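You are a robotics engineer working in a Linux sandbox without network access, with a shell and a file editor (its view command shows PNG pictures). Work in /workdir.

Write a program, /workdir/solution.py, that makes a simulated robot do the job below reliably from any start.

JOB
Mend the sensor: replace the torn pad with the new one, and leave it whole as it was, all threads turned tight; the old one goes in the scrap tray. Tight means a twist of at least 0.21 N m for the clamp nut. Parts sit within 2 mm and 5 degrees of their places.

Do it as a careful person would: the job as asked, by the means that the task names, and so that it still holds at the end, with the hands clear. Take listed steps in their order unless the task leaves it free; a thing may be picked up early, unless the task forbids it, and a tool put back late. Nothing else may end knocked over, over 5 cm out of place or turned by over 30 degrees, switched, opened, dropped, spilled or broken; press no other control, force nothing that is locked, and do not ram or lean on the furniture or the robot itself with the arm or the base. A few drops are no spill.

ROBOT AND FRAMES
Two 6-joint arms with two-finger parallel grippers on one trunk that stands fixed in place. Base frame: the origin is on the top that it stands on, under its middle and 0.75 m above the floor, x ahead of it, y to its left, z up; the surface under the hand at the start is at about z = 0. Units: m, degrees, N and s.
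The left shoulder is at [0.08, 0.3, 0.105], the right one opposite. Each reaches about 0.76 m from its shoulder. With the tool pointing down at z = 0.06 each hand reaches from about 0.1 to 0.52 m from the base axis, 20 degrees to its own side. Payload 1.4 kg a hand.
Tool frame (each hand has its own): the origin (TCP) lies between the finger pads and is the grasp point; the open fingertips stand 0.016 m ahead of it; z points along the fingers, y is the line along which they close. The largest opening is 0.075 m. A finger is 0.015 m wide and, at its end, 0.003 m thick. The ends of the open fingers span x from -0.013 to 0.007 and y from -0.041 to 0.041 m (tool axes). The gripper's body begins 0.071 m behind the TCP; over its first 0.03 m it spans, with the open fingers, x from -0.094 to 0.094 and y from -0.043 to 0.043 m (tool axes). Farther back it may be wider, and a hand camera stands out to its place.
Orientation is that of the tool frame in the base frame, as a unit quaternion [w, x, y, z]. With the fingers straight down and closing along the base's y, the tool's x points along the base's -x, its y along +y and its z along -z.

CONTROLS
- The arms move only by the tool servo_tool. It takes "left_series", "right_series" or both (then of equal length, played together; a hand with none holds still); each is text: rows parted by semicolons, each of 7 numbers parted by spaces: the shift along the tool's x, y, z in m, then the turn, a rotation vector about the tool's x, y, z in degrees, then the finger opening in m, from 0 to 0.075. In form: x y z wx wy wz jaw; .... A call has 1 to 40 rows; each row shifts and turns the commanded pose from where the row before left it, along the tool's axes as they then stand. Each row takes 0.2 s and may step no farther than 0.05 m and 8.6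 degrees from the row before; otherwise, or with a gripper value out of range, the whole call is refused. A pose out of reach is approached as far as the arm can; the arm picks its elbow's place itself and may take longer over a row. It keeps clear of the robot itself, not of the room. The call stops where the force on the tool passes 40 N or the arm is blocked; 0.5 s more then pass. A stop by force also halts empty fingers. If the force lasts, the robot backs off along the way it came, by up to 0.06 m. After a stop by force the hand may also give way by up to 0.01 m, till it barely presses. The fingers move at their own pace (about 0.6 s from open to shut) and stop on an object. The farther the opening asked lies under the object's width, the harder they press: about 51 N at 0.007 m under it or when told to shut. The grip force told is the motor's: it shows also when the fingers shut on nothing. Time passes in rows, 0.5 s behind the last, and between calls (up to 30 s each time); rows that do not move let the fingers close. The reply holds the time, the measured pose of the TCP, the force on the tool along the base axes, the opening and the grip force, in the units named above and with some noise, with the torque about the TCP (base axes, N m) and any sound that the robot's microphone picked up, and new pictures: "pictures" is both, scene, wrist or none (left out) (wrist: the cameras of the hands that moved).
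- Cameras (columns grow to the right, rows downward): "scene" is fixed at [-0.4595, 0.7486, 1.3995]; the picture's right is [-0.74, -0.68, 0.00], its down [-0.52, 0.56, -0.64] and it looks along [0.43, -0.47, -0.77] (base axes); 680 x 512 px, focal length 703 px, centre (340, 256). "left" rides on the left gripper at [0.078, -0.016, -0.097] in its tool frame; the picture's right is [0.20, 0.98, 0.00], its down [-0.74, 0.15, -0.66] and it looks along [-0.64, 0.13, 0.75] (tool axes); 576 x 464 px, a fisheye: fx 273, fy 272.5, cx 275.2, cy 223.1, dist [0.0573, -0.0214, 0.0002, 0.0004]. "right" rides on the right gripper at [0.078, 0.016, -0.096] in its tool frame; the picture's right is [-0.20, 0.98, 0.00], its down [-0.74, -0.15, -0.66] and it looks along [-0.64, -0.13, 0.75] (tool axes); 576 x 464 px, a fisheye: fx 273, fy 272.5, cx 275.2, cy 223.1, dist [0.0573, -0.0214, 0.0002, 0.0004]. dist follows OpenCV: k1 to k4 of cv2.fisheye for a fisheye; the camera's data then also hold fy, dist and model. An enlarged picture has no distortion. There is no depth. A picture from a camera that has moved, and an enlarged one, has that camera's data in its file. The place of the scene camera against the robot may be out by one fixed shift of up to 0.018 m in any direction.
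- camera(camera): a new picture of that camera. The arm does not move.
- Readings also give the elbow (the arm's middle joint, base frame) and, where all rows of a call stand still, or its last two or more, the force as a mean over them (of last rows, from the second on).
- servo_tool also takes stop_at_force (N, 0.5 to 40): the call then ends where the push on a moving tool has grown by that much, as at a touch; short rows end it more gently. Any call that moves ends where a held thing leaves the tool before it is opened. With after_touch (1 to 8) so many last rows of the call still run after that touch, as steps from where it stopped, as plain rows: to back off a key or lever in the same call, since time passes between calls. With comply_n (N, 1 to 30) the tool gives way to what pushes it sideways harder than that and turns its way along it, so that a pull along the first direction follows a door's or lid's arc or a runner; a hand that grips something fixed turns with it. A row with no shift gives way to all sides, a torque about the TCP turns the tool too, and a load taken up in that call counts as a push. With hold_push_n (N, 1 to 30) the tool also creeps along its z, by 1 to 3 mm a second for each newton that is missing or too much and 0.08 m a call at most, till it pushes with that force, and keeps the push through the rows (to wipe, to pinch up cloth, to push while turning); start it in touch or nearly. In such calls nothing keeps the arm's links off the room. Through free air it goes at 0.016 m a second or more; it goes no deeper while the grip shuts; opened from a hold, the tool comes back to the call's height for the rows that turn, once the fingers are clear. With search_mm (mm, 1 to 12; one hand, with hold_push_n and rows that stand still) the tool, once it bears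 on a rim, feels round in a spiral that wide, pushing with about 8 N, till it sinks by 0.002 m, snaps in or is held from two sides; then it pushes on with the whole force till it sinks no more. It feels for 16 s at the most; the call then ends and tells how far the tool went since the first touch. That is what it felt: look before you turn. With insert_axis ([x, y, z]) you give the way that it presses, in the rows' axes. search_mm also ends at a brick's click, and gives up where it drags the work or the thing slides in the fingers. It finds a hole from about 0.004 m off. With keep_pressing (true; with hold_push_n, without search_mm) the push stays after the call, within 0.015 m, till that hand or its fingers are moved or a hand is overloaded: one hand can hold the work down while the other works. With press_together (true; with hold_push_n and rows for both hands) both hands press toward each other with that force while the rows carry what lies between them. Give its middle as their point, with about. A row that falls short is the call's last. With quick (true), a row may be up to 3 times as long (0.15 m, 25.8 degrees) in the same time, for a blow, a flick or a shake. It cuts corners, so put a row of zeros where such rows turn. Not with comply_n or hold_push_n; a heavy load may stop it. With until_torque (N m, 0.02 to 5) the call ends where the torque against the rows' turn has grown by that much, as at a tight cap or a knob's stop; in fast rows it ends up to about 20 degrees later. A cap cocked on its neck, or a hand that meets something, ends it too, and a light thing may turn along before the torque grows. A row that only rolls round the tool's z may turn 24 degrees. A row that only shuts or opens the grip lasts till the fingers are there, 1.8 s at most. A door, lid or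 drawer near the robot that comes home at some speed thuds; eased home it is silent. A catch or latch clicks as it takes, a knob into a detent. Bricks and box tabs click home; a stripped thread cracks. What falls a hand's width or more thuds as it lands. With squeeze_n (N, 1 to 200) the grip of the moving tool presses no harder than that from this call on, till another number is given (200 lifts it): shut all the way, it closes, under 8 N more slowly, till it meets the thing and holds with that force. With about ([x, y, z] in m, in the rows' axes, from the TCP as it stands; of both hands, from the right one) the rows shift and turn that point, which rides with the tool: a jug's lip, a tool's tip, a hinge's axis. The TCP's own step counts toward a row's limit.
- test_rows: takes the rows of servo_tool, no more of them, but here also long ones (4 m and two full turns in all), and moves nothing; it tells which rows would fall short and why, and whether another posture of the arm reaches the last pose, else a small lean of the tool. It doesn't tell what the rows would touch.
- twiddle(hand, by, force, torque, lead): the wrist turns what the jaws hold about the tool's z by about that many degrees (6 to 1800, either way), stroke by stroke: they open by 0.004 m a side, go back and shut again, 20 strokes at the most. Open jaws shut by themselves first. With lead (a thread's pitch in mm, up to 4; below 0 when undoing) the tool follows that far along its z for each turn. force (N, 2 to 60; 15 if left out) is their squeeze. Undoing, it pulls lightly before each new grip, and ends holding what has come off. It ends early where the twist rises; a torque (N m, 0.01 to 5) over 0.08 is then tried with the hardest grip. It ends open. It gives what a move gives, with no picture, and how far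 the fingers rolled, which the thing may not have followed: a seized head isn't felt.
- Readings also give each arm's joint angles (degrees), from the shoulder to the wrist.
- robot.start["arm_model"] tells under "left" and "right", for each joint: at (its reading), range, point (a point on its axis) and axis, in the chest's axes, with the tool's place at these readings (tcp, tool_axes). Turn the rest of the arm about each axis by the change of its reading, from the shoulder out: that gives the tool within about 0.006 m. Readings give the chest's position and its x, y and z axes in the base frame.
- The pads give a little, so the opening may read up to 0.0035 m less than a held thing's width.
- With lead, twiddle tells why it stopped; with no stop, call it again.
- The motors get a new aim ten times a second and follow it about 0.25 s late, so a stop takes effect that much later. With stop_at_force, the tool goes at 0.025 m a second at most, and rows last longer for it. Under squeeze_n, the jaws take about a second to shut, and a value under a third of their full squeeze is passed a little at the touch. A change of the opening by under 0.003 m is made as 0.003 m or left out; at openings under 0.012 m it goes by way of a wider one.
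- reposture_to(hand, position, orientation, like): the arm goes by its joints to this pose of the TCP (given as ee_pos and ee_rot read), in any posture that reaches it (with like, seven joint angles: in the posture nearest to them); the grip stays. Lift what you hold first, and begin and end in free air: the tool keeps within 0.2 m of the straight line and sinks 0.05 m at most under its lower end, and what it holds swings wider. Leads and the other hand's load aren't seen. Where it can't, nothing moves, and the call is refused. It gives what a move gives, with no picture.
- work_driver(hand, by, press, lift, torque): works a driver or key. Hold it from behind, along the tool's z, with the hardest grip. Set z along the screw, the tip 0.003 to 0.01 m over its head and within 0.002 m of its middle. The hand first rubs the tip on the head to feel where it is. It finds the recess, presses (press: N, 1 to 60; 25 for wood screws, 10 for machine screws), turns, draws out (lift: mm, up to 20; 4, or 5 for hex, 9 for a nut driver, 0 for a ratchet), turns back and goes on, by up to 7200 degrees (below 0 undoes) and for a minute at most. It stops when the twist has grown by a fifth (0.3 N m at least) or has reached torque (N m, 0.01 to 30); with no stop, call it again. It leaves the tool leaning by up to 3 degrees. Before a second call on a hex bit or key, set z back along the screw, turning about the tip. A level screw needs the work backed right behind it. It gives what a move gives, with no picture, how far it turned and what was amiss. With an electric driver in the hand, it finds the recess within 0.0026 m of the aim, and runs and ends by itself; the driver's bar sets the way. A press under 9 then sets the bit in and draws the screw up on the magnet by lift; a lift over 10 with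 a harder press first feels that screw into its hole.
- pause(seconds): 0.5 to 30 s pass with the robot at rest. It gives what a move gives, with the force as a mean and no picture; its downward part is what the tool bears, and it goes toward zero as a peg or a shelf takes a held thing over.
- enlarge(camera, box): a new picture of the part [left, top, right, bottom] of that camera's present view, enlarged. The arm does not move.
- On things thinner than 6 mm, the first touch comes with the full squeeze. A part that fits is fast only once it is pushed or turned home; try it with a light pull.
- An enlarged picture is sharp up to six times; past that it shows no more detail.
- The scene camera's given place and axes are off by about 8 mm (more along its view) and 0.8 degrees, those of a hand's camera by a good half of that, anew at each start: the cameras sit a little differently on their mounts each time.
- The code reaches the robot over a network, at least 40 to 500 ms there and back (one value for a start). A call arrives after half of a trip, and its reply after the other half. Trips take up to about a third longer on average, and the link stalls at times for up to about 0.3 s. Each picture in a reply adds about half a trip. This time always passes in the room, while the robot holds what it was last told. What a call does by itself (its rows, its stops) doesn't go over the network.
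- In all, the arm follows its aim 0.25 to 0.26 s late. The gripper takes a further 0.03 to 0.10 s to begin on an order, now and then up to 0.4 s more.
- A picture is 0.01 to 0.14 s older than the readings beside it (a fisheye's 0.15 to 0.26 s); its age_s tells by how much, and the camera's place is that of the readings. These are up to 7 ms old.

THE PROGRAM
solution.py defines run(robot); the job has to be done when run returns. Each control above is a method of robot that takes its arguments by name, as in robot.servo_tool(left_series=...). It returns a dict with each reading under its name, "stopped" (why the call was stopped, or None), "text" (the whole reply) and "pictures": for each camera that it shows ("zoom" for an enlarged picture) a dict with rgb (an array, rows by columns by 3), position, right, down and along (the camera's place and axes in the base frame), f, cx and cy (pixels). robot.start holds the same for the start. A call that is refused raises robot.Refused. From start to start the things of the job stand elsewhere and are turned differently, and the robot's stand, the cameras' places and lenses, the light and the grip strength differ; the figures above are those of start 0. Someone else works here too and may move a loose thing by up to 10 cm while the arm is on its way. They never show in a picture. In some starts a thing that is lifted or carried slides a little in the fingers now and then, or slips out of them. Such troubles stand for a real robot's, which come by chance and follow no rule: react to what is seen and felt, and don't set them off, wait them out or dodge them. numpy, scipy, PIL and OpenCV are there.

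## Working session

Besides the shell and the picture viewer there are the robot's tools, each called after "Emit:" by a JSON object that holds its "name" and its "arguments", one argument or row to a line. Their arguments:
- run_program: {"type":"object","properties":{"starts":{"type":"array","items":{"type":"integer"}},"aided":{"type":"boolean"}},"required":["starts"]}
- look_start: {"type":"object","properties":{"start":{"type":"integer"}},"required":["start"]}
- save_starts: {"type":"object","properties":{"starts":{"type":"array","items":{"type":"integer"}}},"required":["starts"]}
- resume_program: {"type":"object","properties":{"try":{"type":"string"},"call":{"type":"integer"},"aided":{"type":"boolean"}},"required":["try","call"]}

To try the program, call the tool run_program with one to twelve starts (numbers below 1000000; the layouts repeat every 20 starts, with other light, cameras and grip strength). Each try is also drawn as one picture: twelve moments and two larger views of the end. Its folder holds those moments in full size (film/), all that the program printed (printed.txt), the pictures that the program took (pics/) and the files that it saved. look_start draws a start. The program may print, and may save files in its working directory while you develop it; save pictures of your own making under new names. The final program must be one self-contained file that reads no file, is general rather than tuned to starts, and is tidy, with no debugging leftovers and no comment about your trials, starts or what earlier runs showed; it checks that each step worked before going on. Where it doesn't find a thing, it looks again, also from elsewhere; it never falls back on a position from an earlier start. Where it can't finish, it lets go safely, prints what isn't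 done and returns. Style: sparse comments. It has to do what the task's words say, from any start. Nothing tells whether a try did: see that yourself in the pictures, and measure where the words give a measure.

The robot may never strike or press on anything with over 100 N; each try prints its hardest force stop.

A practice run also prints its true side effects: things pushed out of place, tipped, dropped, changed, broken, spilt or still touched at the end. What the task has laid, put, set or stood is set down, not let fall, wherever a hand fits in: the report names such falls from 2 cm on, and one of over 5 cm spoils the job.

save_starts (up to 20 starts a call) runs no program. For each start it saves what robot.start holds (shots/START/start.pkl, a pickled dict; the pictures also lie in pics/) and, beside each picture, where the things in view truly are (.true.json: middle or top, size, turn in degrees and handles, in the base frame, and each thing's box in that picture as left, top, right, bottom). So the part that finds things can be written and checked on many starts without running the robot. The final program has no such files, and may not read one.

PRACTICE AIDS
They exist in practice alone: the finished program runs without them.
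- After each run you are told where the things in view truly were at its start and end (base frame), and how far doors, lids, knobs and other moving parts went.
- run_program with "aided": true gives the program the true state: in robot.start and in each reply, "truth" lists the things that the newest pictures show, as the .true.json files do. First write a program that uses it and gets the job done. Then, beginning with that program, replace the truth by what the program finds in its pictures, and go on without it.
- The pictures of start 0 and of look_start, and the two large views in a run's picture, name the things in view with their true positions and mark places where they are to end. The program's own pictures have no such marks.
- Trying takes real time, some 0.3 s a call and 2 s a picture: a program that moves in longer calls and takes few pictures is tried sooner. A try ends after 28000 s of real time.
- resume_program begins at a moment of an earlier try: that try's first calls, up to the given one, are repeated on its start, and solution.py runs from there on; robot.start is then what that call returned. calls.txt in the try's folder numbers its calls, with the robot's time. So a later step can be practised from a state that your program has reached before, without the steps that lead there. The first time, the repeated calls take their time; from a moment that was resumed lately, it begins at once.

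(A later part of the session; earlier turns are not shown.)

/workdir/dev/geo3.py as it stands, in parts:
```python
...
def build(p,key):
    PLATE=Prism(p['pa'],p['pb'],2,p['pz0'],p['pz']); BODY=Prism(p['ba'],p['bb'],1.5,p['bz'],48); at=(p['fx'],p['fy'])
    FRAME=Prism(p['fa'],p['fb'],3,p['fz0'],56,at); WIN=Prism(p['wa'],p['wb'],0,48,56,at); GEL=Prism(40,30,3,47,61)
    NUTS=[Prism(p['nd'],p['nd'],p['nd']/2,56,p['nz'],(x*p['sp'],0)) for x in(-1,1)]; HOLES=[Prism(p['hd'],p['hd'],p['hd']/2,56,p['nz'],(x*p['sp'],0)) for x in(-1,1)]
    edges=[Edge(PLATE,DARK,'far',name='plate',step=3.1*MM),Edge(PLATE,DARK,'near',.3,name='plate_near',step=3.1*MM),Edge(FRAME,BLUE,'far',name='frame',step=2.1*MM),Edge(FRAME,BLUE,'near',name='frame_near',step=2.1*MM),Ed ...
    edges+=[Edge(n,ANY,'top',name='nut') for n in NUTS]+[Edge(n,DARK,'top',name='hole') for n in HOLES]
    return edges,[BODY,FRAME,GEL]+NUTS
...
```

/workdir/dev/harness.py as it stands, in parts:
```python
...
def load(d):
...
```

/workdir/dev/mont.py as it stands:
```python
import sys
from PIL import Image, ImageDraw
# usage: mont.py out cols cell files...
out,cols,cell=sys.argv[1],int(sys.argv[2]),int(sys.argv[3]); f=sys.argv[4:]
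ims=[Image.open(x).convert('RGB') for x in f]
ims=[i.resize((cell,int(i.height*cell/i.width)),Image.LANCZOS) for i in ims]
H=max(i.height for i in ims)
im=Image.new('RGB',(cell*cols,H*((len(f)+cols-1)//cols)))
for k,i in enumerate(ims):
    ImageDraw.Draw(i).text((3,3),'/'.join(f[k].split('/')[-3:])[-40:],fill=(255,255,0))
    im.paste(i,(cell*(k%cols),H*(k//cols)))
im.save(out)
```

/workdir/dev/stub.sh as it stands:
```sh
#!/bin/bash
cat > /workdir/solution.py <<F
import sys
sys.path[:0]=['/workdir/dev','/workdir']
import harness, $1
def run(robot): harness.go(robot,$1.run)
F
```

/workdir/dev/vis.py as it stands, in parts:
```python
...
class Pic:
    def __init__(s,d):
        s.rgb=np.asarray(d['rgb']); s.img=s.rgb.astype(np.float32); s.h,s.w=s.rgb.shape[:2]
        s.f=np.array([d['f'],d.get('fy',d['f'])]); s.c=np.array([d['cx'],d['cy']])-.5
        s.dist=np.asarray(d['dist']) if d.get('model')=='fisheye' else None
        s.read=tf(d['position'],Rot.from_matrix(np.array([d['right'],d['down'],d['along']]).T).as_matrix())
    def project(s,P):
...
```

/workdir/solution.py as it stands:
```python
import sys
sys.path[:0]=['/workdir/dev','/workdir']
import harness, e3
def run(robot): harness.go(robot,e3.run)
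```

```bash
cd /workdir
mkdir -p src; cat > src/10_geometry.py <<'E'
"""Replace the torn gel pad of the touch sensor.

The hand cameras are matched against edge models of the parts; the same matches calibrate
the arms. Lengths are in metres, except the dimensions of prisms and outlines (mm).
"""
import cv2
import numpy as np
from scipy.ndimage import gaussian_filter1d
from scipy.optimize import least_squares
from scipy.spatial.transform import Rotation

MM = 1e-3
DEG = np.pi / 180


class Failed(Exception):
    """A step could not be carried out."""


# ---------------------------------------------------------------- poses

def pose(p=(0, 0, 0), R=None, yaw=0.0):
    T = np.eye(4)
    c, s = np.cos(yaw * DEG), np.sin(yaw * DEG)
    T[:3, :3] = [[c, -s, 0], [s, c, 0], [0, 0, 1]] if R is None else R
    T[:3, 3] = p
    return T


def inv(T):
    return pose(-T[:3, :3].T @ T[:3, 3], T[:3, :3].T)


def apply(T, P):
    return np.asarray(P) @ T[:3, :3].T + T[:3, 3]


def twist(x):
    return pose(x[:3], cv2.Rodrigues(np.array(x[3:], float))[0])


def untwist(T):
    return np.r_[T[:3, 3], Rotation.from_matrix(T[:3, :3]).as_rotvec()]


def lifted(T, dz):
    return pose((0, 0, dz)) @ T


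def yaw_of(T):
    return np.arctan2(T[1, 0], T[0, 0]) / DEG


def tilt_of(T):
    return np.arccos(min(abs(T[2, 2]), 1.0)) / DEG


def wrap(angle, period=360.0):
    return (angle + period / 2) % period - period / 2


def unit(v):
    return v / (np.linalg.norm(v, axis=-1, keepdims=True) + 1e-12)


DOWN = pose(R=np.diag([-1.0, 1.0, -1.0]))


def downward(p, yaw):
    """Tool pose with the fingers down and the camera on the side opposite to yaw."""
    return pose(p, yaw=yaw) @ DOWN


def heading(T):
    return yaw_of(T @ DOWN)


E
cat > src/20_vision.py <<'E'
# ---------------------------------------------------------------- pictures and edge matching

ANY, BLUE, NOT_BLUE, DARK, LIGHT = range(5)


class Picture:
    def __init__(self, data):
        self.rgb = np.asarray(data['rgb'], np.float32)
        self.size = np.array(self.rgb.shape[1::-1])
        self.f = np.array([data['f'], data.get('fy', data['f'])])
        self.c = np.array([data['cx'], data['cy']]) - 0.5
        self.poly = [*data['dist'][::-1], 1] if data.get('model') == 'fisheye' else None
        axes = np.array([data['right'], data['down'], data['along']]).T
        self.given = pose(data['position'], Rotation.from_matrix(axes).as_matrix())
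        self.pose = self.given
        self.blocked = np.zeros(self.rgb.shape[:2], np.uint8)

    def project(self, P):
        if self.poly is None:
            return P[..., :2] / np.maximum(P[..., 2:], 1e-4) * self.f + self.c
        r = np.linalg.norm(P[..., :2], axis=-1, keepdims=True) + 1e-12
        a = np.arctan2(r, P[..., 2:])
        return P[..., :2] / r * a * np.polyval(self.poly, a * a) * self.f + self.c

    def sample(self, uv):
        grid = uv.astype(np.float32).reshape(uv.shape[0], -1, 2)
        out = cv2.remap(self.rgb, grid, None, cv2.INTER_LINEAR, borderMode=cv2.BORDER_REPLICATE)
        return out.reshape(*uv.shape[:-1], 3)

    def sees(self, P):
        uv = self.project(P)
        inside = ((uv > 3) & (uv < self.size - 4)).all(-1)
        inside &= P[..., 2] > 0.42 * np.linalg.norm(P, axis=-1)
        ij = np.clip(uv, 0, self.size - 1).astype(int)
        return inside & (self.blocked[ij[..., 1], ij[..., 0]] == 0)

    def block(self, P, margin=3):
        """Mask the convex hull of points given in the camera's frame."""
        uv = np.clip(self.project(P[P[:, 2] > 0.005]), -5000, 5000)
        hull = cv2.convexHull(uv.round().astype(np.int32))
        cv2.fillConvexPoly(self.blocked, hull, 1)
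        cv2.polylines(self.blocked, [hull], True, 1, 2 * margin)


class Prism:
    """Upright prism whose outline is a rounded rectangle."""

    def __init__(self, length, width, radius, bottom, top, at=(0, 0)):
        self.half = np.array([length, width]) * MM / 2
        self.radius, self.bottom, self.top = radius * MM, bottom * MM, top * MM
        self.at = np.array(at) * MM

    def outline(self, step):
        points, normals, core = [], [], self.half - self.radius
        for k, corner in enumerate([(1, 1), (-1, 1), (-1, -1), (1, -1)]):
            n = max(int(self.radius * np.pi / 2 / step), 0 if core.max() > 1e-6 else 4)
            a = (k + (np.arange(n) + 0.5) / max(n, 1)) * np.pi / 2
            arc = np.c_[np.cos(a), np.sin(a)]
            out = np.round([np.cos((k + 1) * np.pi / 2), np.sin((k + 1) * np.pi / 2)])
            along = np.array([-out[1], out[0]]) * core
            n = int(2 * np.linalg.norm(along) / step)
            side = np.outer((np.arange(n) + 0.5) / max(n, 1) * 2 - 1, along)
            points += [core * corner + self.radius * arc, out * self.half + side]
            normals += [arc, np.tile(out, (n, 1))]
        return np.vstack(points) + self.at, np.vstack(normals)

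    def distance(self, xy):
        q = abs(xy - self.at) - self.half + self.radius
        return np.linalg.norm(np.maximum(q, 0), axis=-1) + np.minimum(q.max(-1), 0) - self.radius

    def hides(self, P, eye, grow):
        d = eye - P
        t = (np.array([self.bottom, self.top]) - P[:, 2:]) / np.where(abs(d[:, 2:]) < 1e-9, 1e-9, d[:, 2:])
        t = np.clip(np.sort(t, 1), 0, 1)
        steps = t[:, :1] + (t[:, 1:] - t[:, :1]) * np.linspace(0, 1, 12)
        gap = self.distance(P[:, None, :2] + steps[..., None] * d[:, None, :2]).min(1)
        return (t[:, 1] > t[:, 0] + 1e-4) & (gap < grow)

    def corners(self):
        xy = self.outline(4 * MM)[0]
        return np.vstack([np.c_[xy, np.full(len(xy), z)] for z in (self.bottom, self.top)])


def disc(diameter, bottom, top, at=(0, 0)):
    return Prism(diameter, diameter, diameter / 2, bottom, top, at)


class Rim:
    """Edge of a prism: its 'top', the 'far' or 'near' half of that, or the near 'foot'.

    kind tells how the inside of the outline differs from the outside.
    """

    def __init__(self, prism, part, kind, weight=1.0, step=2.0):
        self.prism, self.part, self.kind, self.weight = prism, part, kind, weight
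        self.xy, self.out = prism.outline(step * MM)

    def samples(self, eye):
        near = ((eye[:2] - self.xy) * self.out).sum(1) > 0
        keep = {'top': near | True, 'far': ~near}.get(self.part, near)
        z = np.full(keep.sum(), self.prism.bottom if self.part == 'foot' else self.prism.top)
        out = np.c_[self.out[keep], 0 * z]
        return np.c_[self.xy[keep], z], np.cross([0, 0, 1], out), out


class Flank:
    """The two upright outlines of a cylinder."""

    def __init__(self, prism, kind, weight=1.0, step=1.5):
        self.prism, self.kind, self.weight = prism, kind, weight
        self.z = np.arange(prism.bottom + MM, prism.top - 0.5 * MM, step * MM)

    def samples(self, eye):
        toward = eye[:2] - self.prism.at
        c = min(self.prism.radius / (np.linalg.norm(toward) + 1e-9), 1.0)
        z = self.z if c < 0.7 else self.z[:0]
        a = np.arctan2(toward[1], toward[0]) + np.repeat([-1, 1], len(z)) * np.arccos(c)
        out = np.c_[np.cos(a), np.sin(a), 0 * a]
        P = np.c_[self.prism.at + self.prism.radius * out[:, :2], np.tile(z, 2)]
        return P, np.tile([0.0, 0.0, 1.0], (len(P), 1)), out


class Line:
    """Polyline with a fixed outward direction."""
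    prism = None

    def __init__(self, corners, out, kind, weight=1.0, step=1.0):
        corners = np.array(corners, float)
        s = np.r_[0, np.cumsum(np.linalg.norm(np.diff(corners, axis=0), axis=1))]
        t = np.arange(0, s[-1], step)
        P = np.array([np.interp(t, s, c) for c in corners.T]).T * MM
        self.data = (P[1:] + P[:-1]) / 2, unit(np.diff(P, axis=0)), np.tile(out, (len(P) - 1, 1))
        self.kind, self.weight = kind, weight

    def samples(self, eye):
        return self.data


class Model:
    def __init__(self, edges, solids=()):
        self.edges, self.solids = list(edges), list(solids)

    def __add__(self, other):
        return Model(self.edges + other.edges, self.solids + other.solids)

    def visible(self, picture, T):
        """Rows of point, tangent, outward direction, kind, weight and edge number."""
        eye, rows = inv(T)[:3, 3], []
        for i, edge in enumerate(self.edges):
            P, tangent, out = edge.samples(eye)
            keep = np.ones(len(P), bool)
            for solid in self.solids:
                if solid is not edge.prism and len(P) and solid.top > P[:, 2].min() + 0.2 * MM:
                    keep &= ~solid.hides(P, eye, 0.4 * MM)
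            rows.append(np.c_[P, tangent, out, np.tile([edge.kind, edge.weight, i], (len(P), 1))][keep])
        rows = np.vstack(rows)
        return rows[picture.sees(apply(T, rows[:, :3]))]


def edge_candidates(picture, rows, T, reach):
    """Offsets and strengths of the three best edges across each projected sample."""
    P = rows[:, :3]
    uv = picture.project(apply(T, P))
    t = unit(picture.project(apply(T, P + 1e-4 * rows[:, 3:6])) - uv)
    n = np.c_[t[:, 1], -t[:, 0]]
    outward = picture.project(apply(T, P + 1e-4 * rows[:, 6:9])) - uv
    n *= np.where((outward * n).sum(1, keepdims=True) < 0, -1, 1)
    s = np.arange(-reach - 4, reach + 4.01, 0.5)
    grid = s[:, None, None] * n[:, None, None] + np.arange(-2, 3)[:, None] * t[:, None, None]
    profile = picture.sample(uv[:, None, None] + grid).mean(2)
    slope = 2 * gaussian_filter1d(profile, 1.6, axis=1, order=1, mode='nearest')
    light, blue = slope @ [0.3, 0.55, 0.15], (slope[..., 2] - slope[..., 0]) / 2
    size = np.hypot(light, blue)
    kind = rows[:, 9:10]
    r = np.select([kind == BLUE, kind == NOT_BLUE, kind == DARK, kind == LIGHT],
                  [np.minimum(size, -3 * blue), np.minimum(size, 3 * blue), light, -light], size)
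    r = r / np.sqrt(gaussian_filter1d(profile.mean(-1), 3, axis=1) / 100 + 0.1)
    before, mid, after = r[:, 6:-8], r[:, 7:-7], r[:, 8:-6]
    peak = np.where((mid > before) & (mid >= after) & (mid > 1.5), mid, 0)
    best = np.arange(len(r))[:, None], np.argsort(-peak, 1)[:, :3]
    bend = np.minimum(before[best] - 2 * mid[best] + after[best], -1e-6)
    return uv, n, s[7:-7][best[1]] + 0.25 * (before - after)[best] / bend * (peak[best] > 0), peak[best]


class Match:
    """A model fitted to a picture. T is its pose in the camera's frame."""

    def __init__(self, picture, model, T, spread, reaches=(12, 6, 3, 2)):
        self.picture, self.model = picture, model
        self.T, self.quality, self.count = T, 0.0, 0
        self.rows, self.good = np.zeros((0, 12)), np.zeros(0, bool)
        prior = np.diag(np.array(spread, float) ** -2)
        for reach in reaches:
            rows = model.visible(picture, self.T)
            if len(rows) < 12:
                self.quality = 0.0
                return
            uv, n, offset, strength = edge_candidates(picture, rows, self.T, reach)
            merit = strength / (strength.max(1, keepdims=True) + 1e-6) * np.minimum(strength / 6, 1)
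            P, each = rows[:, :3], np.arange(len(rows))
            for scale in np.maximum(reach * np.array([1, 0.7, 0.5, 0.35, 0.25]), 0.6):
                at = picture.project(apply(self.T, P))
                shift = np.array([((picture.project(apply(self.T, P + d)) - at) * n).sum(1)
                                  for d in np.eye(3) * 1e-5]).T / 1e-5
                J = np.c_[shift, np.cross(P, shift)]
                miss = offset - ((at - uv) * n).sum(1, keepdims=True)
                likely = merit / (1 + (miss / scale) ** 2) ** 2
                pick = each, likely.argmax(1)
                w = likely[pick] * rows[:, 10] / (2 * scale) ** 2
                H = J.T @ (J * w[:, None]) + prior
                pull = J.T @ (w * miss[pick]) - prior @ untwist(inv(T) @ self.T)
                self.T = self.T @ twist(np.linalg.solve(H, pull))
            self.rows, self.information = rows, H
            self.good = (abs(miss[pick]) < max(1.2, reach / 3)) & (strength[pick] > 0)
            self.quality = np.average(self.good, weights=rows[:, 10])
            self.count = int(self.good.sum())

    @property
    def pose(self):
        return self.picture.pose @ self.T


def spread(across, up, tilt, turn):
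    return [across * MM, across * MM, up * MM, tilt * DEG, tilt * DEG, turn * DEG]


E
cat > src/30_models.py <<'E'
# ---------------------------------------------------------------- the parts (mm)

STUD_X = 46.0
BODY_TOP, FRAME_TOP, STUD_TOP, POCKET_FLOOR = 47.5, 55.5, 64.5, 43.0
FRAME_HEIGHT, NUT_HEIGHT, PAD_HEIGHT = 8.0, 15.0, 18.0
TIP = 16 * MM

PLATE = Prism(159.5, 109.6, 2, 0, 14.8)
BODY = Prism(119, 47.4, 1.5, 15, BODY_TOP)


def frame_model(z=0.0, holes=True):
    slab = Prism(119.9, 53.8, 3, z, z + FRAME_HEIGHT)
    window = Prism(41.6, 31.4, 0, z, z + FRAME_HEIGHT)
    edges = [Rim(slab, 'far', BLUE), Rim(slab, 'foot', BLUE), Rim(window, 'top', NOT_BLUE)]
    if holes:
        edges += [Rim(disc(7, z, z + FRAME_HEIGHT, (x, 0)), 'top', ANY) for x in (-STUD_X, STUD_X)]
    return Model(edges, [slab])


def nut_model(z=0.0, x=0.0):
    knob = disc(27.6, z, z + NUT_HEIGHT, (x, 0))
    return Model([Rim(knob, 'top', ANY, step=1.5), Rim(disc(6.2, z, z + NUT_HEIGHT, (x, 0)), 'top', DARK, step=1)], [knob])


def sensor_model(frame=True, nuts=(-1, 1)):
    model = Model([Rim(PLATE, 'far', DARK, step=3)], [BODY])
    if frame:
        model += frame_model(BODY_TOP, holes=False) + Model([], [Prism(40, 30, 3, 47, 61)])
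    for side in nuts:
        model += nut_model(FRAME_TOP, side * STUD_X)
    return model


# A finger's outline as the hand camera sees it: x, distance from its gripping face, z.
FINGER_FRONT = [(7, 2.6, 14.8), (7, 3.3, 13), (7, 3.9, 10.2), (7, 4.5, 7.2), (7, 5.3, 2.2), (7, 6.35, -3),
                (7, 7.25, -8), (7, 8.2, -12.8), (7, 9.95, -17.2), (7, 13.1, -25.2), (7, 16.2, -32.5)]
FINGER_BACK = [(5.9, 0.2, 15.6), (4.3, 0.2, 16), (-3.1, 0.2, 16), (-6.3, 0.2, 14), (-8.6, 0.2, 11.1),
               (-13.5, 0.15, 5.4), (-18.3, 0.3, 0), (-23.1, 0.6, -5.4), (-27.8, 0.95, -10.9)]
FINGER_HULL = FINGER_FRONT + FINGER_BACK + [(7, 0, 16), (7, 24, -50), (7, 24, -72), (7, 0, -72),
                                            (-75, 0, -66), (-75, 24, -72)]
GRIPPER_HULL = [(x, y, z) for x in (-94, 8) for y in (-60, 60) for z in (-60, -140)]


def on_finger(points, side, width):
    return np.array(points, float) * [1, side, 1] + [0, side * width / MM / 2, 0]


def finger_model(width):
    return Model(Line(on_finger(outline, side, width), (0, side * out, 0), DARK)
                 for side in (-1, 1) for outline, out in ((FINGER_FRONT, 1), (FINGER_BACK, -1)))


E
cat > src/40_hand.py <<'E'
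# ---------------------------------------------------------------- one arm

JOINTS = [0, 1, 3, 4, 5, 6]
OPEN = 0.075


class Hand:
    """Moves one arm in the frame of the table, correcting its readings by what its camera saw."""

    def __init__(self, robot, name):
        self.robot, self.name = robot, name
        start, model = robot.start, robot.start['arm_model'][name]
        chest = pose(start['chest position'], np.array(start['chest axes']).T)
        self.zero = np.radians(model['at'])[JOINTS]
        self.limits = np.radians(model['range'])[JOINTS]
        self.points = apply(chest, model['point'])[JOINTS]
        self.axes = unit(np.array(model['axis'])[JOINTS] @ chest[:3, :3].T)
        self.tool = chest @ pose(model['tcp'], Rotation.from_matrix(np.array(model['tool_axes']).T).as_matrix())
        self.base = self.points[0, :2]
        self.errors, self.sightings = np.zeros(10), []
        self.note(start)
        self.command, self.jaw = self.read, OPEN
        self.lens = Picture(start['pictures'][name])
        self.given_mount = self.mount = inv(self.read) @ self.lens.given

    def note(self, reply):
        q = reply[self.name + '_ee_rot']
        self.read = pose(reply[self.name + '_ee_pos'], Rotation.from_quat([*q[1:], q[0]]).as_matrix())
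        self.joints = np.radians(reply[self.name + '_joint angles'])[JOINTS]
        self.width = reply[self.name + '_width']
        self.force = np.array(reply[self.name + '_contact_force'])
        return reply

    def chain(self, joints):
        """The tool's pose and the Jacobian at the TCP."""
        T, axes, points = np.eye(4), [], []
        for axis, point, turn in zip(self.axes, self.points, joints - self.zero):
            axes.append(T[:3, :3] @ axis)
            points.append(apply(T, point))
            R = cv2.Rodrigues(axis * turn)[0]
            T = T @ pose(point - R @ point, R)
        T = T @ self.tool
        return T, np.c_[np.cross(axes, T[:3, 3] - np.array(points)), axes].T

    def solve(self, T):
        reach = T[:2, 3] - self.base
        azimuth = np.arctan2(reach[1], reach[0]) / DEG
        joints = self.zero.copy()
        joints[0] = azimuth * DEG * np.sign(self.axes[0, 2])
        joints[5] = wrap(heading(T) - azimuth) * DEG * np.sign(self.axes[5, 2])
        for _ in range(30):
            now, J = self.chain(joints)
            miss = np.r_[T[:3, 3] - now[:3, 3], untwist(T @ inv(now))[3:]]
            if abs(miss).max() < 1e-6:
                return joints
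            step = np.linalg.solve(J.T @ J + 1e-6 * np.eye(6), J.T @ miss)
            joints = joints + step / max(1.0, abs(step).max() / 0.4)
        return None

    @staticmethod
    def stand(errors):
        return pose(errors[6:9], yaw=errors[9] / DEG)

    def corrected(self, read, joints, errors):
        return self.stand(errors) @ read @ inv(self.chain(joints)[0]) @ self.chain(joints + errors[:6])[0]

    @property
    def pose(self):
        return self.corrected(self.read, self.joints, self.errors)

    def joints_for(self, T):
        joints = self.solve(inv(self.stand(self.errors)) @ T)
        return None if joints is None else joints - self.errors[:6]

    def margin(self, T):
        """Degrees left to the nearest joint limit."""
        joints = self.joints_for(T)
        if joints is None:
            return -90.0
        return min((joints - self.limits[:, 0]).min(), (self.limits[:, 1] - joints).min()) / DEG

    def learn(self, match, place):
        """Refit the arm's errors to a sighting of a thing at a known place; the newest counts most."""
        seen = place @ inv(match.T) @ inv(self.mount)
        self.sightings = self.sightings[-11:] + [(match.picture.read, match.picture.joints, seen)]
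        sigma = [np.repeat([1.2 * MM, 0.5 * DEG], 3)] * (len(self.sightings) - 1) + [np.repeat([0.1 * MM, 0.15 * DEG], 3)]
        prior = np.r_[[2.5 * DEG] * 6, 10 * MM, 10 * MM, 2 * MM, 1.5 * DEG]

        def misfit(errors):
            return np.concatenate([untwist(inv(seen) @ self.corrected(read, joints, errors)) / s
                                   for (read, joints, seen), s in zip(self.sightings, sigma)] + [errors / prior])
        self.errors = least_squares(misfit, self.errors, x_scale=prior, max_nfev=6).x
        match.picture.pose = self.corrected(match.picture.read, match.picture.joints, self.errors) @ self.mount

    def send(self, commands, **options):
        """Play commanded poses as rows."""
        rows, last = [], self.command
        for T in commands:
            x = untwist(inv(last) @ T)
            rows.append(' '.join('%.6f' % v for v in (*x[:3], *x[3:] / DEG, self.jaw)))
            last = T
        for first in range(0, len(rows), 40):
            series = {self.name + '_series': ';'.join(rows[first:first + 40])}
            reply = self.note(self.robot.servo_tool(**series, **options))
            if reply['stopped']:
                break
        self.command = last
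        lag = untwist(inv(last) @ self.read)
        if reply['stopped'] or np.linalg.norm(lag[:3]) > 15 * MM or np.linalg.norm(lag[3:]) > 4 * DEG:
            self.command = self.read
        return reply

    def route(self, goal, step, start=None):
        """Straight line of commands; the wrist turns the way that its joint allows."""
        start = self.command if start is None else start
        roll = wrap(heading(goal) - heading(start))
        if abs(roll) > 60:
            change = self.solve(goal) - self.solve(start)
            roll += 360 * round(((change[[0, 5]] @ self.axes[[0, 5], 2]) / DEG - roll) / 360)
        lean = untwist(inv(pose(yaw=roll) @ start) @ goal)[3:]
        shift = goal[:3, 3] - start[:3, 3]
        n = int(max(np.linalg.norm(shift) / step, (abs(roll) + np.linalg.norm(lean) / DEG) / 8)) + 1
        return [pose(start[:3, 3] + shift * k, yaw=roll * k) @ pose(R=start[:3, :3]) @ twist(np.r_[0, 0, 0, lean * k])
                for k in np.arange(1, n + 1) / n]

    def command_for(self, T):
        if self.margin(T) < 1.2:
            raise Failed('a place is out of the %s arm\'s reach' % self.name)
        return self.chain(self.joints_for(T))[0]

    def move(self, *goals, step=0.03, **options):
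        commands = [self.command]
        for T in goals:
            commands += self.route(self.command_for(T), step, commands[-1])
        return self.send(commands[1:] + commands[-1:], **options)

    def miss(self, T):
        now = self.pose
        return np.r_[T[:3, 3] - now[:3, 3], untwist(T @ inv(now))[3:]]

    def nudge(self, x, step=0.01, **options):
        """Shift and turn the command by x, given in the table's axes."""
        change = np.linalg.solve(self.chain(self.joints + self.errors[:6])[1], x)
        x = self.chain(self.joints)[1] @ change
        goal = pose(self.command[:3, 3] + x[:3]) @ twist(np.r_[0, 0, 0, x[3:]]) @ pose(R=self.command[:3, :3])
        return self.send(self.route(goal, step) + [goal], **options)

    def settle(self, T, within=0.5 * MM, tries=8):
        for _ in range(tries):
            x = self.miss(T)
            if np.linalg.norm(x[:3]) < within and np.linalg.norm(x[3:]) < 0.7 * DEG:
                return True
            self.nudge(x * 0.9)
        return False

    def grip(self, jaw, rows=1, **options):
        self.jaw = jaw
        return self.send([self.command] * rows, **options)

    def look(self, points=None):
        """A picture from the hand's camera, enlarged to the given points of the table's frame."""
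        if points is None:
            data = self.robot.camera(camera=self.name)['pictures'][self.name]
        else:
            uv = self.lens.project(apply(inv(self.pose @ self.mount), points))
            low, high = np.clip(uv.min(0), 0, self.lens.size), np.clip(uv.max(0), 0, self.lens.size)
            half = np.clip((high - low).max() / 2 + 10, 50, 180)
            middle = np.clip((low + high) / 2, half, self.lens.size - half)
            box = [int(v) for v in (*(middle - half), *(middle + half))]
            data = self.robot.enlarge(camera=self.name, box=box)['pictures']['zoom']
        return self.prepare(data)

    def prepare(self, data):
        picture = Picture(data)
        picture.read, picture.joints = picture.given @ inv(self.given_mount), self.joints
        picture.pose = self.corrected(picture.read, self.joints, self.errors) @ self.mount
        for hull in (on_finger(FINGER_HULL, -1, self.width), on_finger(FINGER_HULL, 1, self.width), GRIPPER_HULL):
            picture.block(apply(inv(self.mount), np.array(hull) * MM))
        return picture

    def find_fingers(self, picture):
        picture.blocked[:] = 0
        model, guess = finger_model(self.width), inv(self.given_mount)
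        starts = [guess @ pose(np.array([x, y, z]) * MM) for x, z in ((0, 0), (4, 4), (-4, -4), (4, -4), (-4, 4)) for y in (-4, 0, 4)]
        rough = max((Match(picture, model, T, spread(5, 5, 0.05, 0.05), (14, 7, 3)) for T in starts), key=lambda m: m.quality)
        return Match(picture, model, rough.T, spread(3, 3, 0.3, 0.3), (4, 2, 2))


E
cat > dev/build.sh <<'E'
#!/bin/bash
cat /workdir/src/[0-9]*.py > /workdir/sol.py
E
chmod +x dev/build.sh; dev/build.sh
cat > dev/dbg.py <<'E'
import numpy as np, cv2
from sol import *
np.set_printoptions(precision=2,suppress=True,linewidth=170)
def show(T): x=untwist(T); return np.r_[x[:3]*1000,np.degrees(x[3:])].round(2)
def sx(x): return np.r_[x[:3]*1000,np.degrees(x[3:])].round(2)
def truth(r,name): return [t for t in r['truth'] if t['name']==name]
def draw(*ms,k=1,blocked=True):
    pic=ms[0].picture
    im=pic.rgb.astype(np.uint8).copy()
    if blocked: cv2.drawContours(im,cv2.findContours(pic.blocked.copy(),cv2.RETR_LIST,cv2.CHAIN_APPROX_NONE)[0],-1,(90,90,0),1)
    im=cv2.resize(im,None,fx=k,fy=k,interpolation=cv2.INTER_CUBIC)
    for m in ms:
        for g,u in zip(m.good,pic.project(apply(m.T,m.rows[:,:3]))):
            cv2.circle(im,tuple(((u+.5)*k-.5).round().astype(int).tolist()),1,(0,255,0) if g else (255,0,0),-1)
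    cv2.putText(im,' '.join('%.2f'%m.quality for m in ms),(5,im.shape[0]-8),0,.6,(255,255,0),1)
    return im
def sheet(ims,path='/workdir/dev/z.png',cols=3,cell=None):
    if cell: ims=[cv2.resize(i,(cell,int(i.shape[0]*cell/i.shape[1])),interpolation=cv2.INTER_AREA) for i in ims]
    h=max(i.shape[0] for i in ims); w=max(i.shape[1] for i in ims); S=np.zeros((h*((len(ims)+cols-1)//cols),w*min(cols,len(ims)),3),np.uint8)
    for k,i in enumerate(ims): S[k//cols*h:k//cols*h+i.shape[0],k%cols*w:k%cols*w+i.shape[1]]=i
    cv2.imwrite(path,S[...,::-1])
class Fake:
    def __init__(s,start): s.start=start
def brief(r): return ' | '.join(l for l in r['text'].split('\n') if not l.startswith(('chest','left_e','right_e','left_j','right_j','left joints','right joints')))
E
cat > dev/t_fing.py <<'E'
import sys; sys.path[:0]=['dev','.']
from dbg import *
import pickle,harness
ims=[]
for h in('left','right'):
    V=[]
    for s in range(20):
        st=pickle.load(open(f'shots/{s}/start.pkl','rb')); H=Hand(Fake(st),h)
        m=H.find_fingers(H.prepare(st['pictures'][h])); V.append([*show(inv(m.T))[:3]-show(H.given_mount)[:3],*show(inv(m.T)@inv(H.given_mount))[3:],m.quality])
    V=np.array(V); print(h,V.mean(0),V.std(0),V[:,6].min())
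L=harness.load('runs/006_start4'); Hs={h:Hand(Fake(L[0][2]),h) for h in('left','right')}
for n,kw,r in L:
    if 'clock' in r: [H.note(r) for H in Hs.values()]
    if n=='enlarge' and kw['camera'] in Hs and Hs[kw['camera']].width>.01:
        H=Hs[kw['camera']]; m=H.find_fingers(H.prepare(r['pictures']['zoom'])); print(H.name,H.width,show(inv(m.T))[:3]-show(H.given_mount)[:3],show(inv(m.T)@inv(H.given_mount))[3:],round(m.quality,2))
        H.mount=inv(m.T); m.picture.blocked=H.prepare(r['pictures']['zoom']).blocked; ims.append(draw(m))
sheet([ims[0],ims[3],ims[5]])
E
time python3 dev/t_fing.py
```

```text
left [ 1.31  0.44 -1.09  0.02  0.2  -0.    0.98] [4.01 3.63 4.42 0.14 0.06 0.1  0.03] 0.9095744680851063
right [ 2.37  0.6  -1.07 -0.02  0.18 -0.02  0.95] [3.86 2.67 5.15 0.13 0.06 0.1  0.06] 0.824468085106383
right 0.0751 [ 1.83 -2.54  3.61] [ 0.11  0.26 -0.24] 0.83
right 0.0598 [ 1.39 -2.4   3.94] [ 0.18  0.28 -0.21] 0.82
right 0.0449 [ 1.73 -2.58  3.67] [ 0.09  0.23 -0.24] 0.89
right 0.0299 [ 1.92 -2.62  3.32] [ 0.1   0.22 -0.28] 0.94
right 0.015 [ 3.82 -2.64  0.47] [-0.06  0.16 -0.36] 0.94
left 0.0751 [ 1.28  3.25 -1.41] [-0.08  0.26  0.05] 1.0
left 0.0598 [ 0.95  3.28 -0.97] [-0.07  0.28  0.04] 1.0
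left 0.0449 [ 1.13  3.26 -1.26] [-0.07  0.28  0.03] 1.0
left 0.0299 [ 1.23  3.29 -1.36] [-0.07  0.27  0.06] 1.0
left 0.015 [ 2.59  3.19 -3.16] [0.04 0.13 0.03] 0.95
real	0m21.711s
user	0m21.471s
sys	0m0.249s
```

View /workdir/dev/z.png

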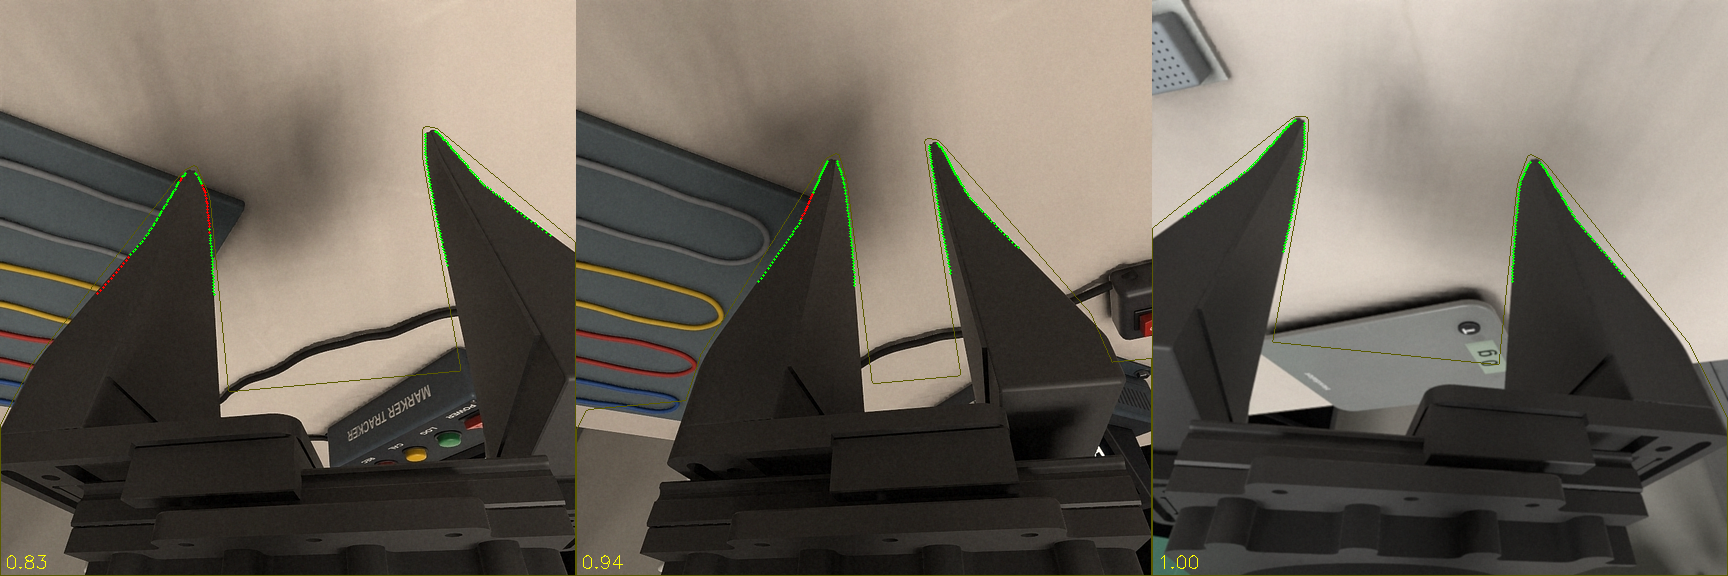

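```bash
cd /workdir; cat > dev/ex.py <<'E'
from dbg import *
def box(S,half=(.08,.055),z=(0.015,.06)): return apply(S,[(x*half[0],y*half[1],h) for x in(-1,1) for y in(-1,1) for h in z])
N=[0]
def save(*ms):
    N[0]+=1; cv2.imwrite('d%03d.jpg'%N[0],draw(*ms)[...,::-1])
def sight(H,S,model,first=False,pic=None):
    pic=pic or H.look(box(S)); T=inv(pic.pose)@S
    if first:
        ms=[Match(pic,frame_model(BODY_TOP,False),T@pose((dx*MM,dy*MM,0)),spread(20,20,2,2),(24,12,6)) for dx in(-15,0,15) for dy in(-15,0,15)]
        m=max((Match(pic,model,m.T,spread(20,20,5,5),(16,8,4,2)) for m in ms),key=lambda m:m.quality)
    else: m=Match(pic,model,T,spread(5,5,1,1))
    print('sight q %.2f'%m.quality,m.count,'innov',show(inv(lifted(S,.056))@lifted(m.pose,.056))); save(m)
    H.learn(m,S); return m
def setup(robot,h):
    t=truth(robot.start,'touch sensor')[0]; S=pose([*t['centre'][:2],0],yaw=t['yaw'])
    H=Hand(robot,h); H.move(downward([.3,H.base[1]*.8,.13],0))
    m=H.find_fingers(H.look(apply(H.pose,np.array([[.01,-.05,.016],[.01,.05,.016],[-.02,0,-.02]])))); H.mount=inv(m.T); print('fingers',m.quality)
    return H,S
def azim(H,p): return np.degrees(np.arctan2(*(np.array(p[:2])-H.base)[::-1]))
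def tr(robot,H):
    r=robot.camera(camera=H.name)
    print('  truth',[(t['name'],t['centre'],t['yaw'],t['tilt']) for t in r['truth'] if t['name'] in('clamp nut','clamp frame','pad','torn pad')])
E
cat > dev/e4.py <<'E'
from ex import *
def run(robot):
    H,S=setup(robot,'right'); M=sensor_model()
    p=apply(S,[STUD_X*MM,0,0]); az=azim(H,p)
    H.move(downward([*S[:2,3],.13],az)); sight(H,S,M,True)
    H.jaw=.045
    z=FRAME_TOP*MM+TIP+3*MM
    for dz in(.03,.016,0):
        G=downward([*p[:2],z+dz],az); H.move(G); print(H.settle(G),sx(H.miss(G))); sight(H,S,M); print(sx(H.miss(G)))
    print(H.settle(G),sx(H.miss(G)),robot.n)
    for k in range(4):
        r=H.note(robot.twiddle(hand='right',by=-360,lead=-1.0)); print(brief(r)); print(list(r)); print(sx(H.miss(G)),np.degrees(H.joints)); H.command=H.read
        tr(robot,H); sight(H,S,sensor_model(nuts=(-1,))); print(sx(H.miss(G)))
E
dev/stub.sh e4
```

```text
(no output)
```

Emit:
{"name": "run_program", "arguments": {
  "starts": [1],
  "aided": true
}}

```text
start 1: the program ran to its end; ended at 2 s after 2 calls; force stops 0; side effects: none; picture: runs/007_start1/film.png
truly, at the start (base frame, m): touch sensor middle [0.265, 0.044, 0.032], turned -73.0 degrees; pad middle [0.337, 0.244, 0.017], turned 40.0 degrees; clamp frame middle [0.265, 0.044, 0.052], turned -73.0 degrees; clamp nut middle [0.252, 0.087, 0.063], turned -73.0 degrees; clamp nut middle [0.279, 0.0, 0.063], turned -73.0 degrees; torn pad middle [0.265, 0.044, 0.052], turned -73.0 degrees; scrap top [0.369, -0.233, 0.004], turned -106.0 degrees; kitting board middle [0.373, 0.248, 0.004], turned -90.0 degrees; scrap tray middle [0.369, -0.233, 0.013], turned -106.0 degrees; small white box middle [0.531, 0.401, 0.034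], turned -90.0 degrees; leaflet middle [0.565, 0.089, 0.133], turned -91.0 degrees; violet test lamp middle [0.486, -0.536, 0.042], turned 142.0 degrees; test lamp switch middle [0.467, -0.561, 0.03], turned to 7.0 degrees (shut -7.0, open 7.0); tracker power switch middle [0.495, -0.7, 0.051], turned to -7.0 degrees (shut -7.0, open 7.0); mailer box lid middle [0.79, -0.097, 0.075], turned to -0.0 degrees (shut 0.0, open 125.0)
truly, at the end (base frame, m): touch sensor middle [0.265, 0.044, 0.032], turned -73.0 degrees; pad middle [0.337, 0.244, 0.017], turned 40.0 degrees; clamp frame middle [0.265, 0.044, 0.052], turned -73.0 degrees; clamp nut middle [0.252, 0.087, 0.063], turned -73.0 degrees; clamp nut middle [0.279, 0.0, 0.063], turned -73.0 degrees; torn pad middle [0.265, 0.044, 0.052], turned -73.0 degrees; scrap top [0.369, -0.233, 0.004], turned -106.0 degrees; kitting board middle [0.373, 0.248, 0.004], turned -90.0 degrees; scrap tray middle [0.369, -0.233, 0.013], turned -106.0 degrees; small white box middle [0.531, 0.401, 0.034], turned -90.0 degrees; leaflet middle [0.565, 0.089, 0.133], turned -91.0 degrees; violet test lamp middle [0.486, -0.536, 0.042], turned 142.0 degrees; test lamp switch middle [0.467, -0.561, 0.03], turned to 7.0 degrees (shut -7.0, open 7.0)
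truly, parts that move: test lamp switch turns from -7 (shut) to 7 (open) degrees: 7 at the start, 7 to 7 on the way, 7 at the end; tracker power switch turns from -7 (shut) to 7 (open) degrees: -7 at the start, -7 to -7 on the way, -7 at the end; mailer box lid turns from 0 (shut) to 125 (open) degrees: -0 at the start, -0 to -0 on the way, -0 at the end
CRASH
```

```bash
cd /workdir; d=$(ls -d runs/*|tail -1); cat $d/out.txt | cut -c1-900; python3 dev/mont.py dev/z.png 4 480 $d/d*.jpg
```

```text
fingers 0.9097222222222222
Traceback (most recent call last):
  File "/workdir/dev/harness.py", line 30, in go
    try: fn(Proxy(robot))
         ~~^^^^^^^^^^^^^^
  File "/workdir/dev/e4.py", line 5, in run
    H.move(downward([*S[:2,3],.13],az)); sight(H,S,M,True)
    ~~~~~~^^^^^^^^^^^^^^^^^^^^^^^^^^^^^
  File "/workdir/sol.py", line 490, in move
    commands += self.route(self.command_for(T), step, commands[-1])
                           ~~~~~~~~~~~~~~~~^^^
  File "/workdir/sol.py", line 484, in command_for
    raise Failed('a place is out of the %s arm\'s reach' % self.name)
sol.Failed: a place is out of the right arm's reach
real 3 sTraceback (most recent call last):
  File "/workdir/dev/mont.py", line 5, in <module>
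    ims=[Image.open(x).convert('RGB') for x in f]
         ~~~~~~~~~~^^^
    fp = builtins.open(filename, "rb")
FileNotFoundError: [Errno 2] No such file or directory: 'runs/007_start1/d*.jpg'
```

View /workdir/dev/z.png

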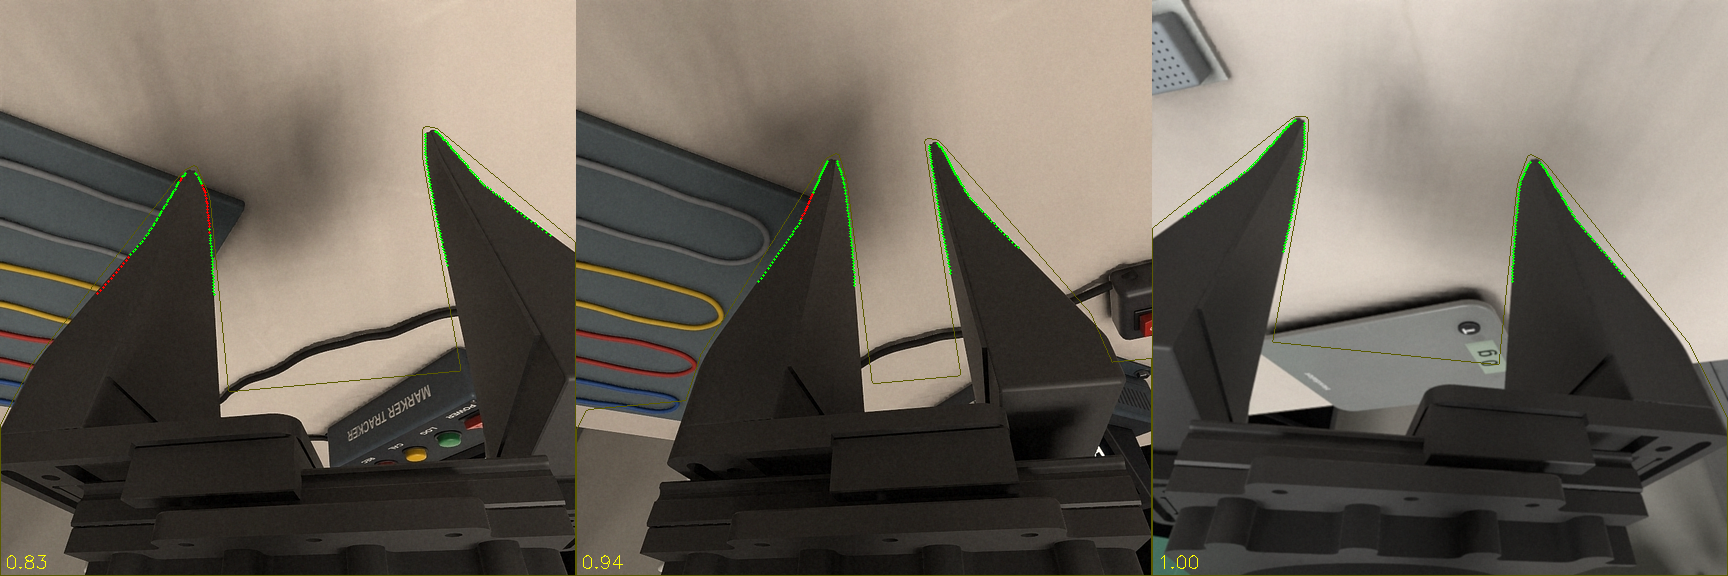

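```bash
cd /workdir; python3 - <<'E'
import sys; sys.path[:0]=['dev','.']
from dbg import *
import pickle
H=Hand(Fake(pickle.load(open('shots/1/start.pkl','rb'))),'right')
print('wrist-axis radius (TCP radius+0.044 at roll 0): j4')
for z in(.016,.04,.06,.075,.09,.105,.12,.14,.16):
    o=[]
    for r in np.arange(.10,.48,.03):
        q=H.solve(downward([.06+r,-.3,z],0)); o.append('  -  ' if q is None else '%5.1f'%np.degrees(q[3]))
    print('%.3f'%z,*o)
print('     ',*['%5.2f'%r for r in np.arange(.10,.48,.03)])
import json
for s in range(20):
    t=json.load(open(f'shots/{s}/pics/000_scene.true.json'))['things']
    g=lambda n:[np.array(x['centre'][:2]) for x in t if x['name']==n]
    d=lambda p:'%.2f/%.2f'%(np.linalg.norm(p-[.06,.3]),np.linalg.norm(p-[.06,-.3]))
    print(s,'sensor',d(g('touch sensor')[0]),'nuts',*map(d,g('clamp nut')),'pad',d(g('pad')[0])[:4],'tray',d(g('scrap tray')[0])[5:])
E
```

```text
wrist-axis radius (TCP radius+0.044 at roll 0): j4
0.016  56.0  52.6  50.6  49.8  49.9  50.7  52.3  54.5  57.5  61.1  65.8  72.1  82.5
0.040  62.7  59.2  57.0  55.9  55.7  56.3  57.6  59.6  62.4  66.0  70.7  77.4  91.5
0.060  67.8  64.4  62.1  60.8  60.4  60.9  62.0  63.9  66.6  70.2  75.0  82.3   -  
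0.075  71.5  68.1  65.8  64.4  63.9  64.3  65.3  67.2  69.8  73.4  78.5  86.4   -  
0.090  75.0  71.7  69.4  68.0  67.4  67.7  68.7  70.5  73.1  76.8  82.1  91.4   -  
0.105  78.4  75.2  72.9  71.5  70.9  71.1  72.0  73.8  76.5  80.3  86.0  98.1   -  
0.120  81.7  78.6  76.3  74.9  74.3  74.5  75.4  77.2  79.9  84.0  90.3   -     -  
0.140  86.0  83.0  80.8  79.4  78.8  79.0  80.0  81.8  84.8  89.2  97.2   -     -  
0.160  90.2  87.3  85.2  83.9  83.4  83.6  84.7  86.7  89.9  95.2   -     -     -  
       0.10  0.13  0.16  0.19  0.22  0.25  0.28  0.31  0.34  0.37  0.40  0.43  0.46
0 sensor 0.27/0.39 nuts 0.25/0.43 0.29/0.34 pad 0.22 tray 0.22
1 sensor 0.33/0.40 nuts 0.29/0.43 0.37/0.37 pad 0.28 tray 0.32
2 sensor 0.40/0.39 nuts 0.39/0.43 0.41/0.34 pad 0.26 tray 0.27
3 sensor 0.34/0.46 nuts 0.31/0.50 0.37/0.43 pad 0.25 tray 0.29
4 sensor 0.21/0.49 nuts 0.19/0.54 0.23/0.44 pad 0.30 tray 0.26
5 sensor 0.33/0.41 nuts 0.29/0.43 0.38/0.39 pad 0.18 tray 0.24
6 sensor 0.47/0.33 nuts 0.46/0.38 0.48/0.29 pad 0.36 tray 0.26
7 sensor 0.36/0.42 nuts 0.36/0.47 0.37/0.37 pad 0.25 tray 0.25
8 sensor 0.44/0.34 nuts 0.39/0.36 0.48/0.32 pad 0.37 tray 0.29
9 sensor 0.35/0.32 nuts 0.34/0.37 0.37/0.28 pad 0.27 tray 0.20
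10 sensor 0.37/0.38 nuts 0.32/0.38 0.41/0.38 pad 0.23 tray 0.30
11 sensor 0.39/0.46 nuts 0.35/0.49 0.42/0.43 pad 0.35 tray 0.27
12 sensor 0.35/0.28 nuts 0.31/0.31 0.40/0.26 pad 0.21 tray 0.26
13 sensor 0.44/0.43 nuts 0.42/0.47 0.47/0.39 pad 0.24 tray 0.36
14 sensor 0.40/0.39 nuts 0.36/0.39 0.44/0.41 pad 0.35 tray 0.31
15 sensor 0.34/0.36 nuts 0.29/0.39 0.38/0.33 pad 0.25 tray 0.28
16 sensor 0.47/0.35 nuts 0.43/0.36 0.52/0.33 pad 0.24 tray 0.31
17 sensor 0.34/0.38 nuts 0.30/0.40 0.39/0.38 pad 0.20 tray 0.30
18 sensor 0.31/0.45 nuts 0.32/0.49 0.31/0.41 pad 0.33 tray 0.26
19 sensor 0.34/0.35 nuts 0.33/0.40 0.37/0.31 pad 0.26 tray 0.39
```

```bash
cd /workdir; sed -i "s/'right'/'left'/g; s/\[STUD_X\*MM,0,0\]/[-STUD_X*MM,0,0]/; s/nuts=(-1,)/nuts=(1,)/" dev/e4.py
```

```text
(no output)
```

Emit:
{"name": "run_program", "arguments": {
  "starts": [1],
  "aided": true
}}

```text
start 1: the program ran to its end; ended at 214 s after 43 calls; force stops 0; side effects: ts nut0 is still touched; picture: runs/008_start1/film.png
truly, at the start (base frame, m): touch sensor middle [0.265, 0.044, 0.032], turned -73.0 degrees; pad middle [0.337, 0.244, 0.017], turned 40.0 degrees; clamp frame middle [0.265, 0.044, 0.052], turned -73.0 degrees; clamp nut middle [0.252, 0.087, 0.063], turned -73.0 degrees; clamp nut middle [0.279, 0.0, 0.063], turned -73.0 degrees; torn pad middle [0.265, 0.044, 0.052], turned -73.0 degrees; scrap top [0.369, -0.233, 0.004], turned -106.0 degrees; kitting board middle [0.373, 0.248, 0.004], turned -90.0 degrees; scrap tray middle [0.369, -0.233, 0.013], turned -106.0 degrees; small white box middle [0.531, 0.401, 0.034], turned -90.0 degrees; leaflet middle [0.565, 0.089, 0.133], turned -91.0 degrees; violet test lamp middle [0.486, -0.536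, 0.042], turned 142.0 degrees; test lamp switch middle [0.467, -0.561, 0.03], turned to 7.0 degrees (shut -7.0, open 7.0); tracker power switch middle [0.495, -0.7, 0.051], turned to -7.0 degrees (shut -7.0, open 7.0); mailer box lid middle [0.79, -0.097, 0.075], turned to -0.0 degrees (shut 0.0, open 125.0)
truly, at the end (base frame, m): touch sensor middle [0.265, 0.044, 0.032], turned -72.0 degrees; pad middle [0.337, 0.244, 0.017], turned 40.0 degrees; clamp frame middle [0.265, 0.044, 0.052], turned -73.0 degrees; clamp nut middle [0.25, 0.088, 0.064], turned -39.0 degrees; clamp nut middle [0.279, 0.0, 0.063], turned -73.0 degrees; torn pad middle [0.264, 0.044, 0.052], turned -73.0 degrees; scrap top [0.369, -0.233, 0.004], turned -106.0 degrees; scrap tray middle [0.369, -0.233, 0.013], turned -106.0 degrees; kitting board middle [0.373, 0.248, 0.004], turned -90.0 degrees; violet test lamp middle [0.486, -0.536, 0.042], turned 142.0 degrees; test lamp switch middle [0.467, -0.561, 0.03], turned to 7.0 degrees (shut -7.0, open 7.0); leaflet middle [0.565, 0.089, 0.133], turned -91.0 degrees; small white box middle [0.531, 0.401, 0.034], turned -90.0 degrees; tracker power switch middle [0.495, -0.7, 0.051], turned to -7.0 degrees (shut -7.0, open 7.0); mailer box lid middle [0.79, -0.097, 0.075], turned to -0.0 degrees (shut 0.0, open 125.0)
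truly, parts that move: test lamp switch turns from -7 (shut) to 7 (open) degrees: 7 at the start, 7 to 7 on the way, 7 at the end; tracker power switch turns from -7 (shut) to 7 (open) degrees: -7 at the start, -7 to -7 on the way, -7 at the end; mailer box lid turns from 0 (shut) to 125 (open) degrees: -0 at the start, -0 to -0 on the way, -0 at the end
```

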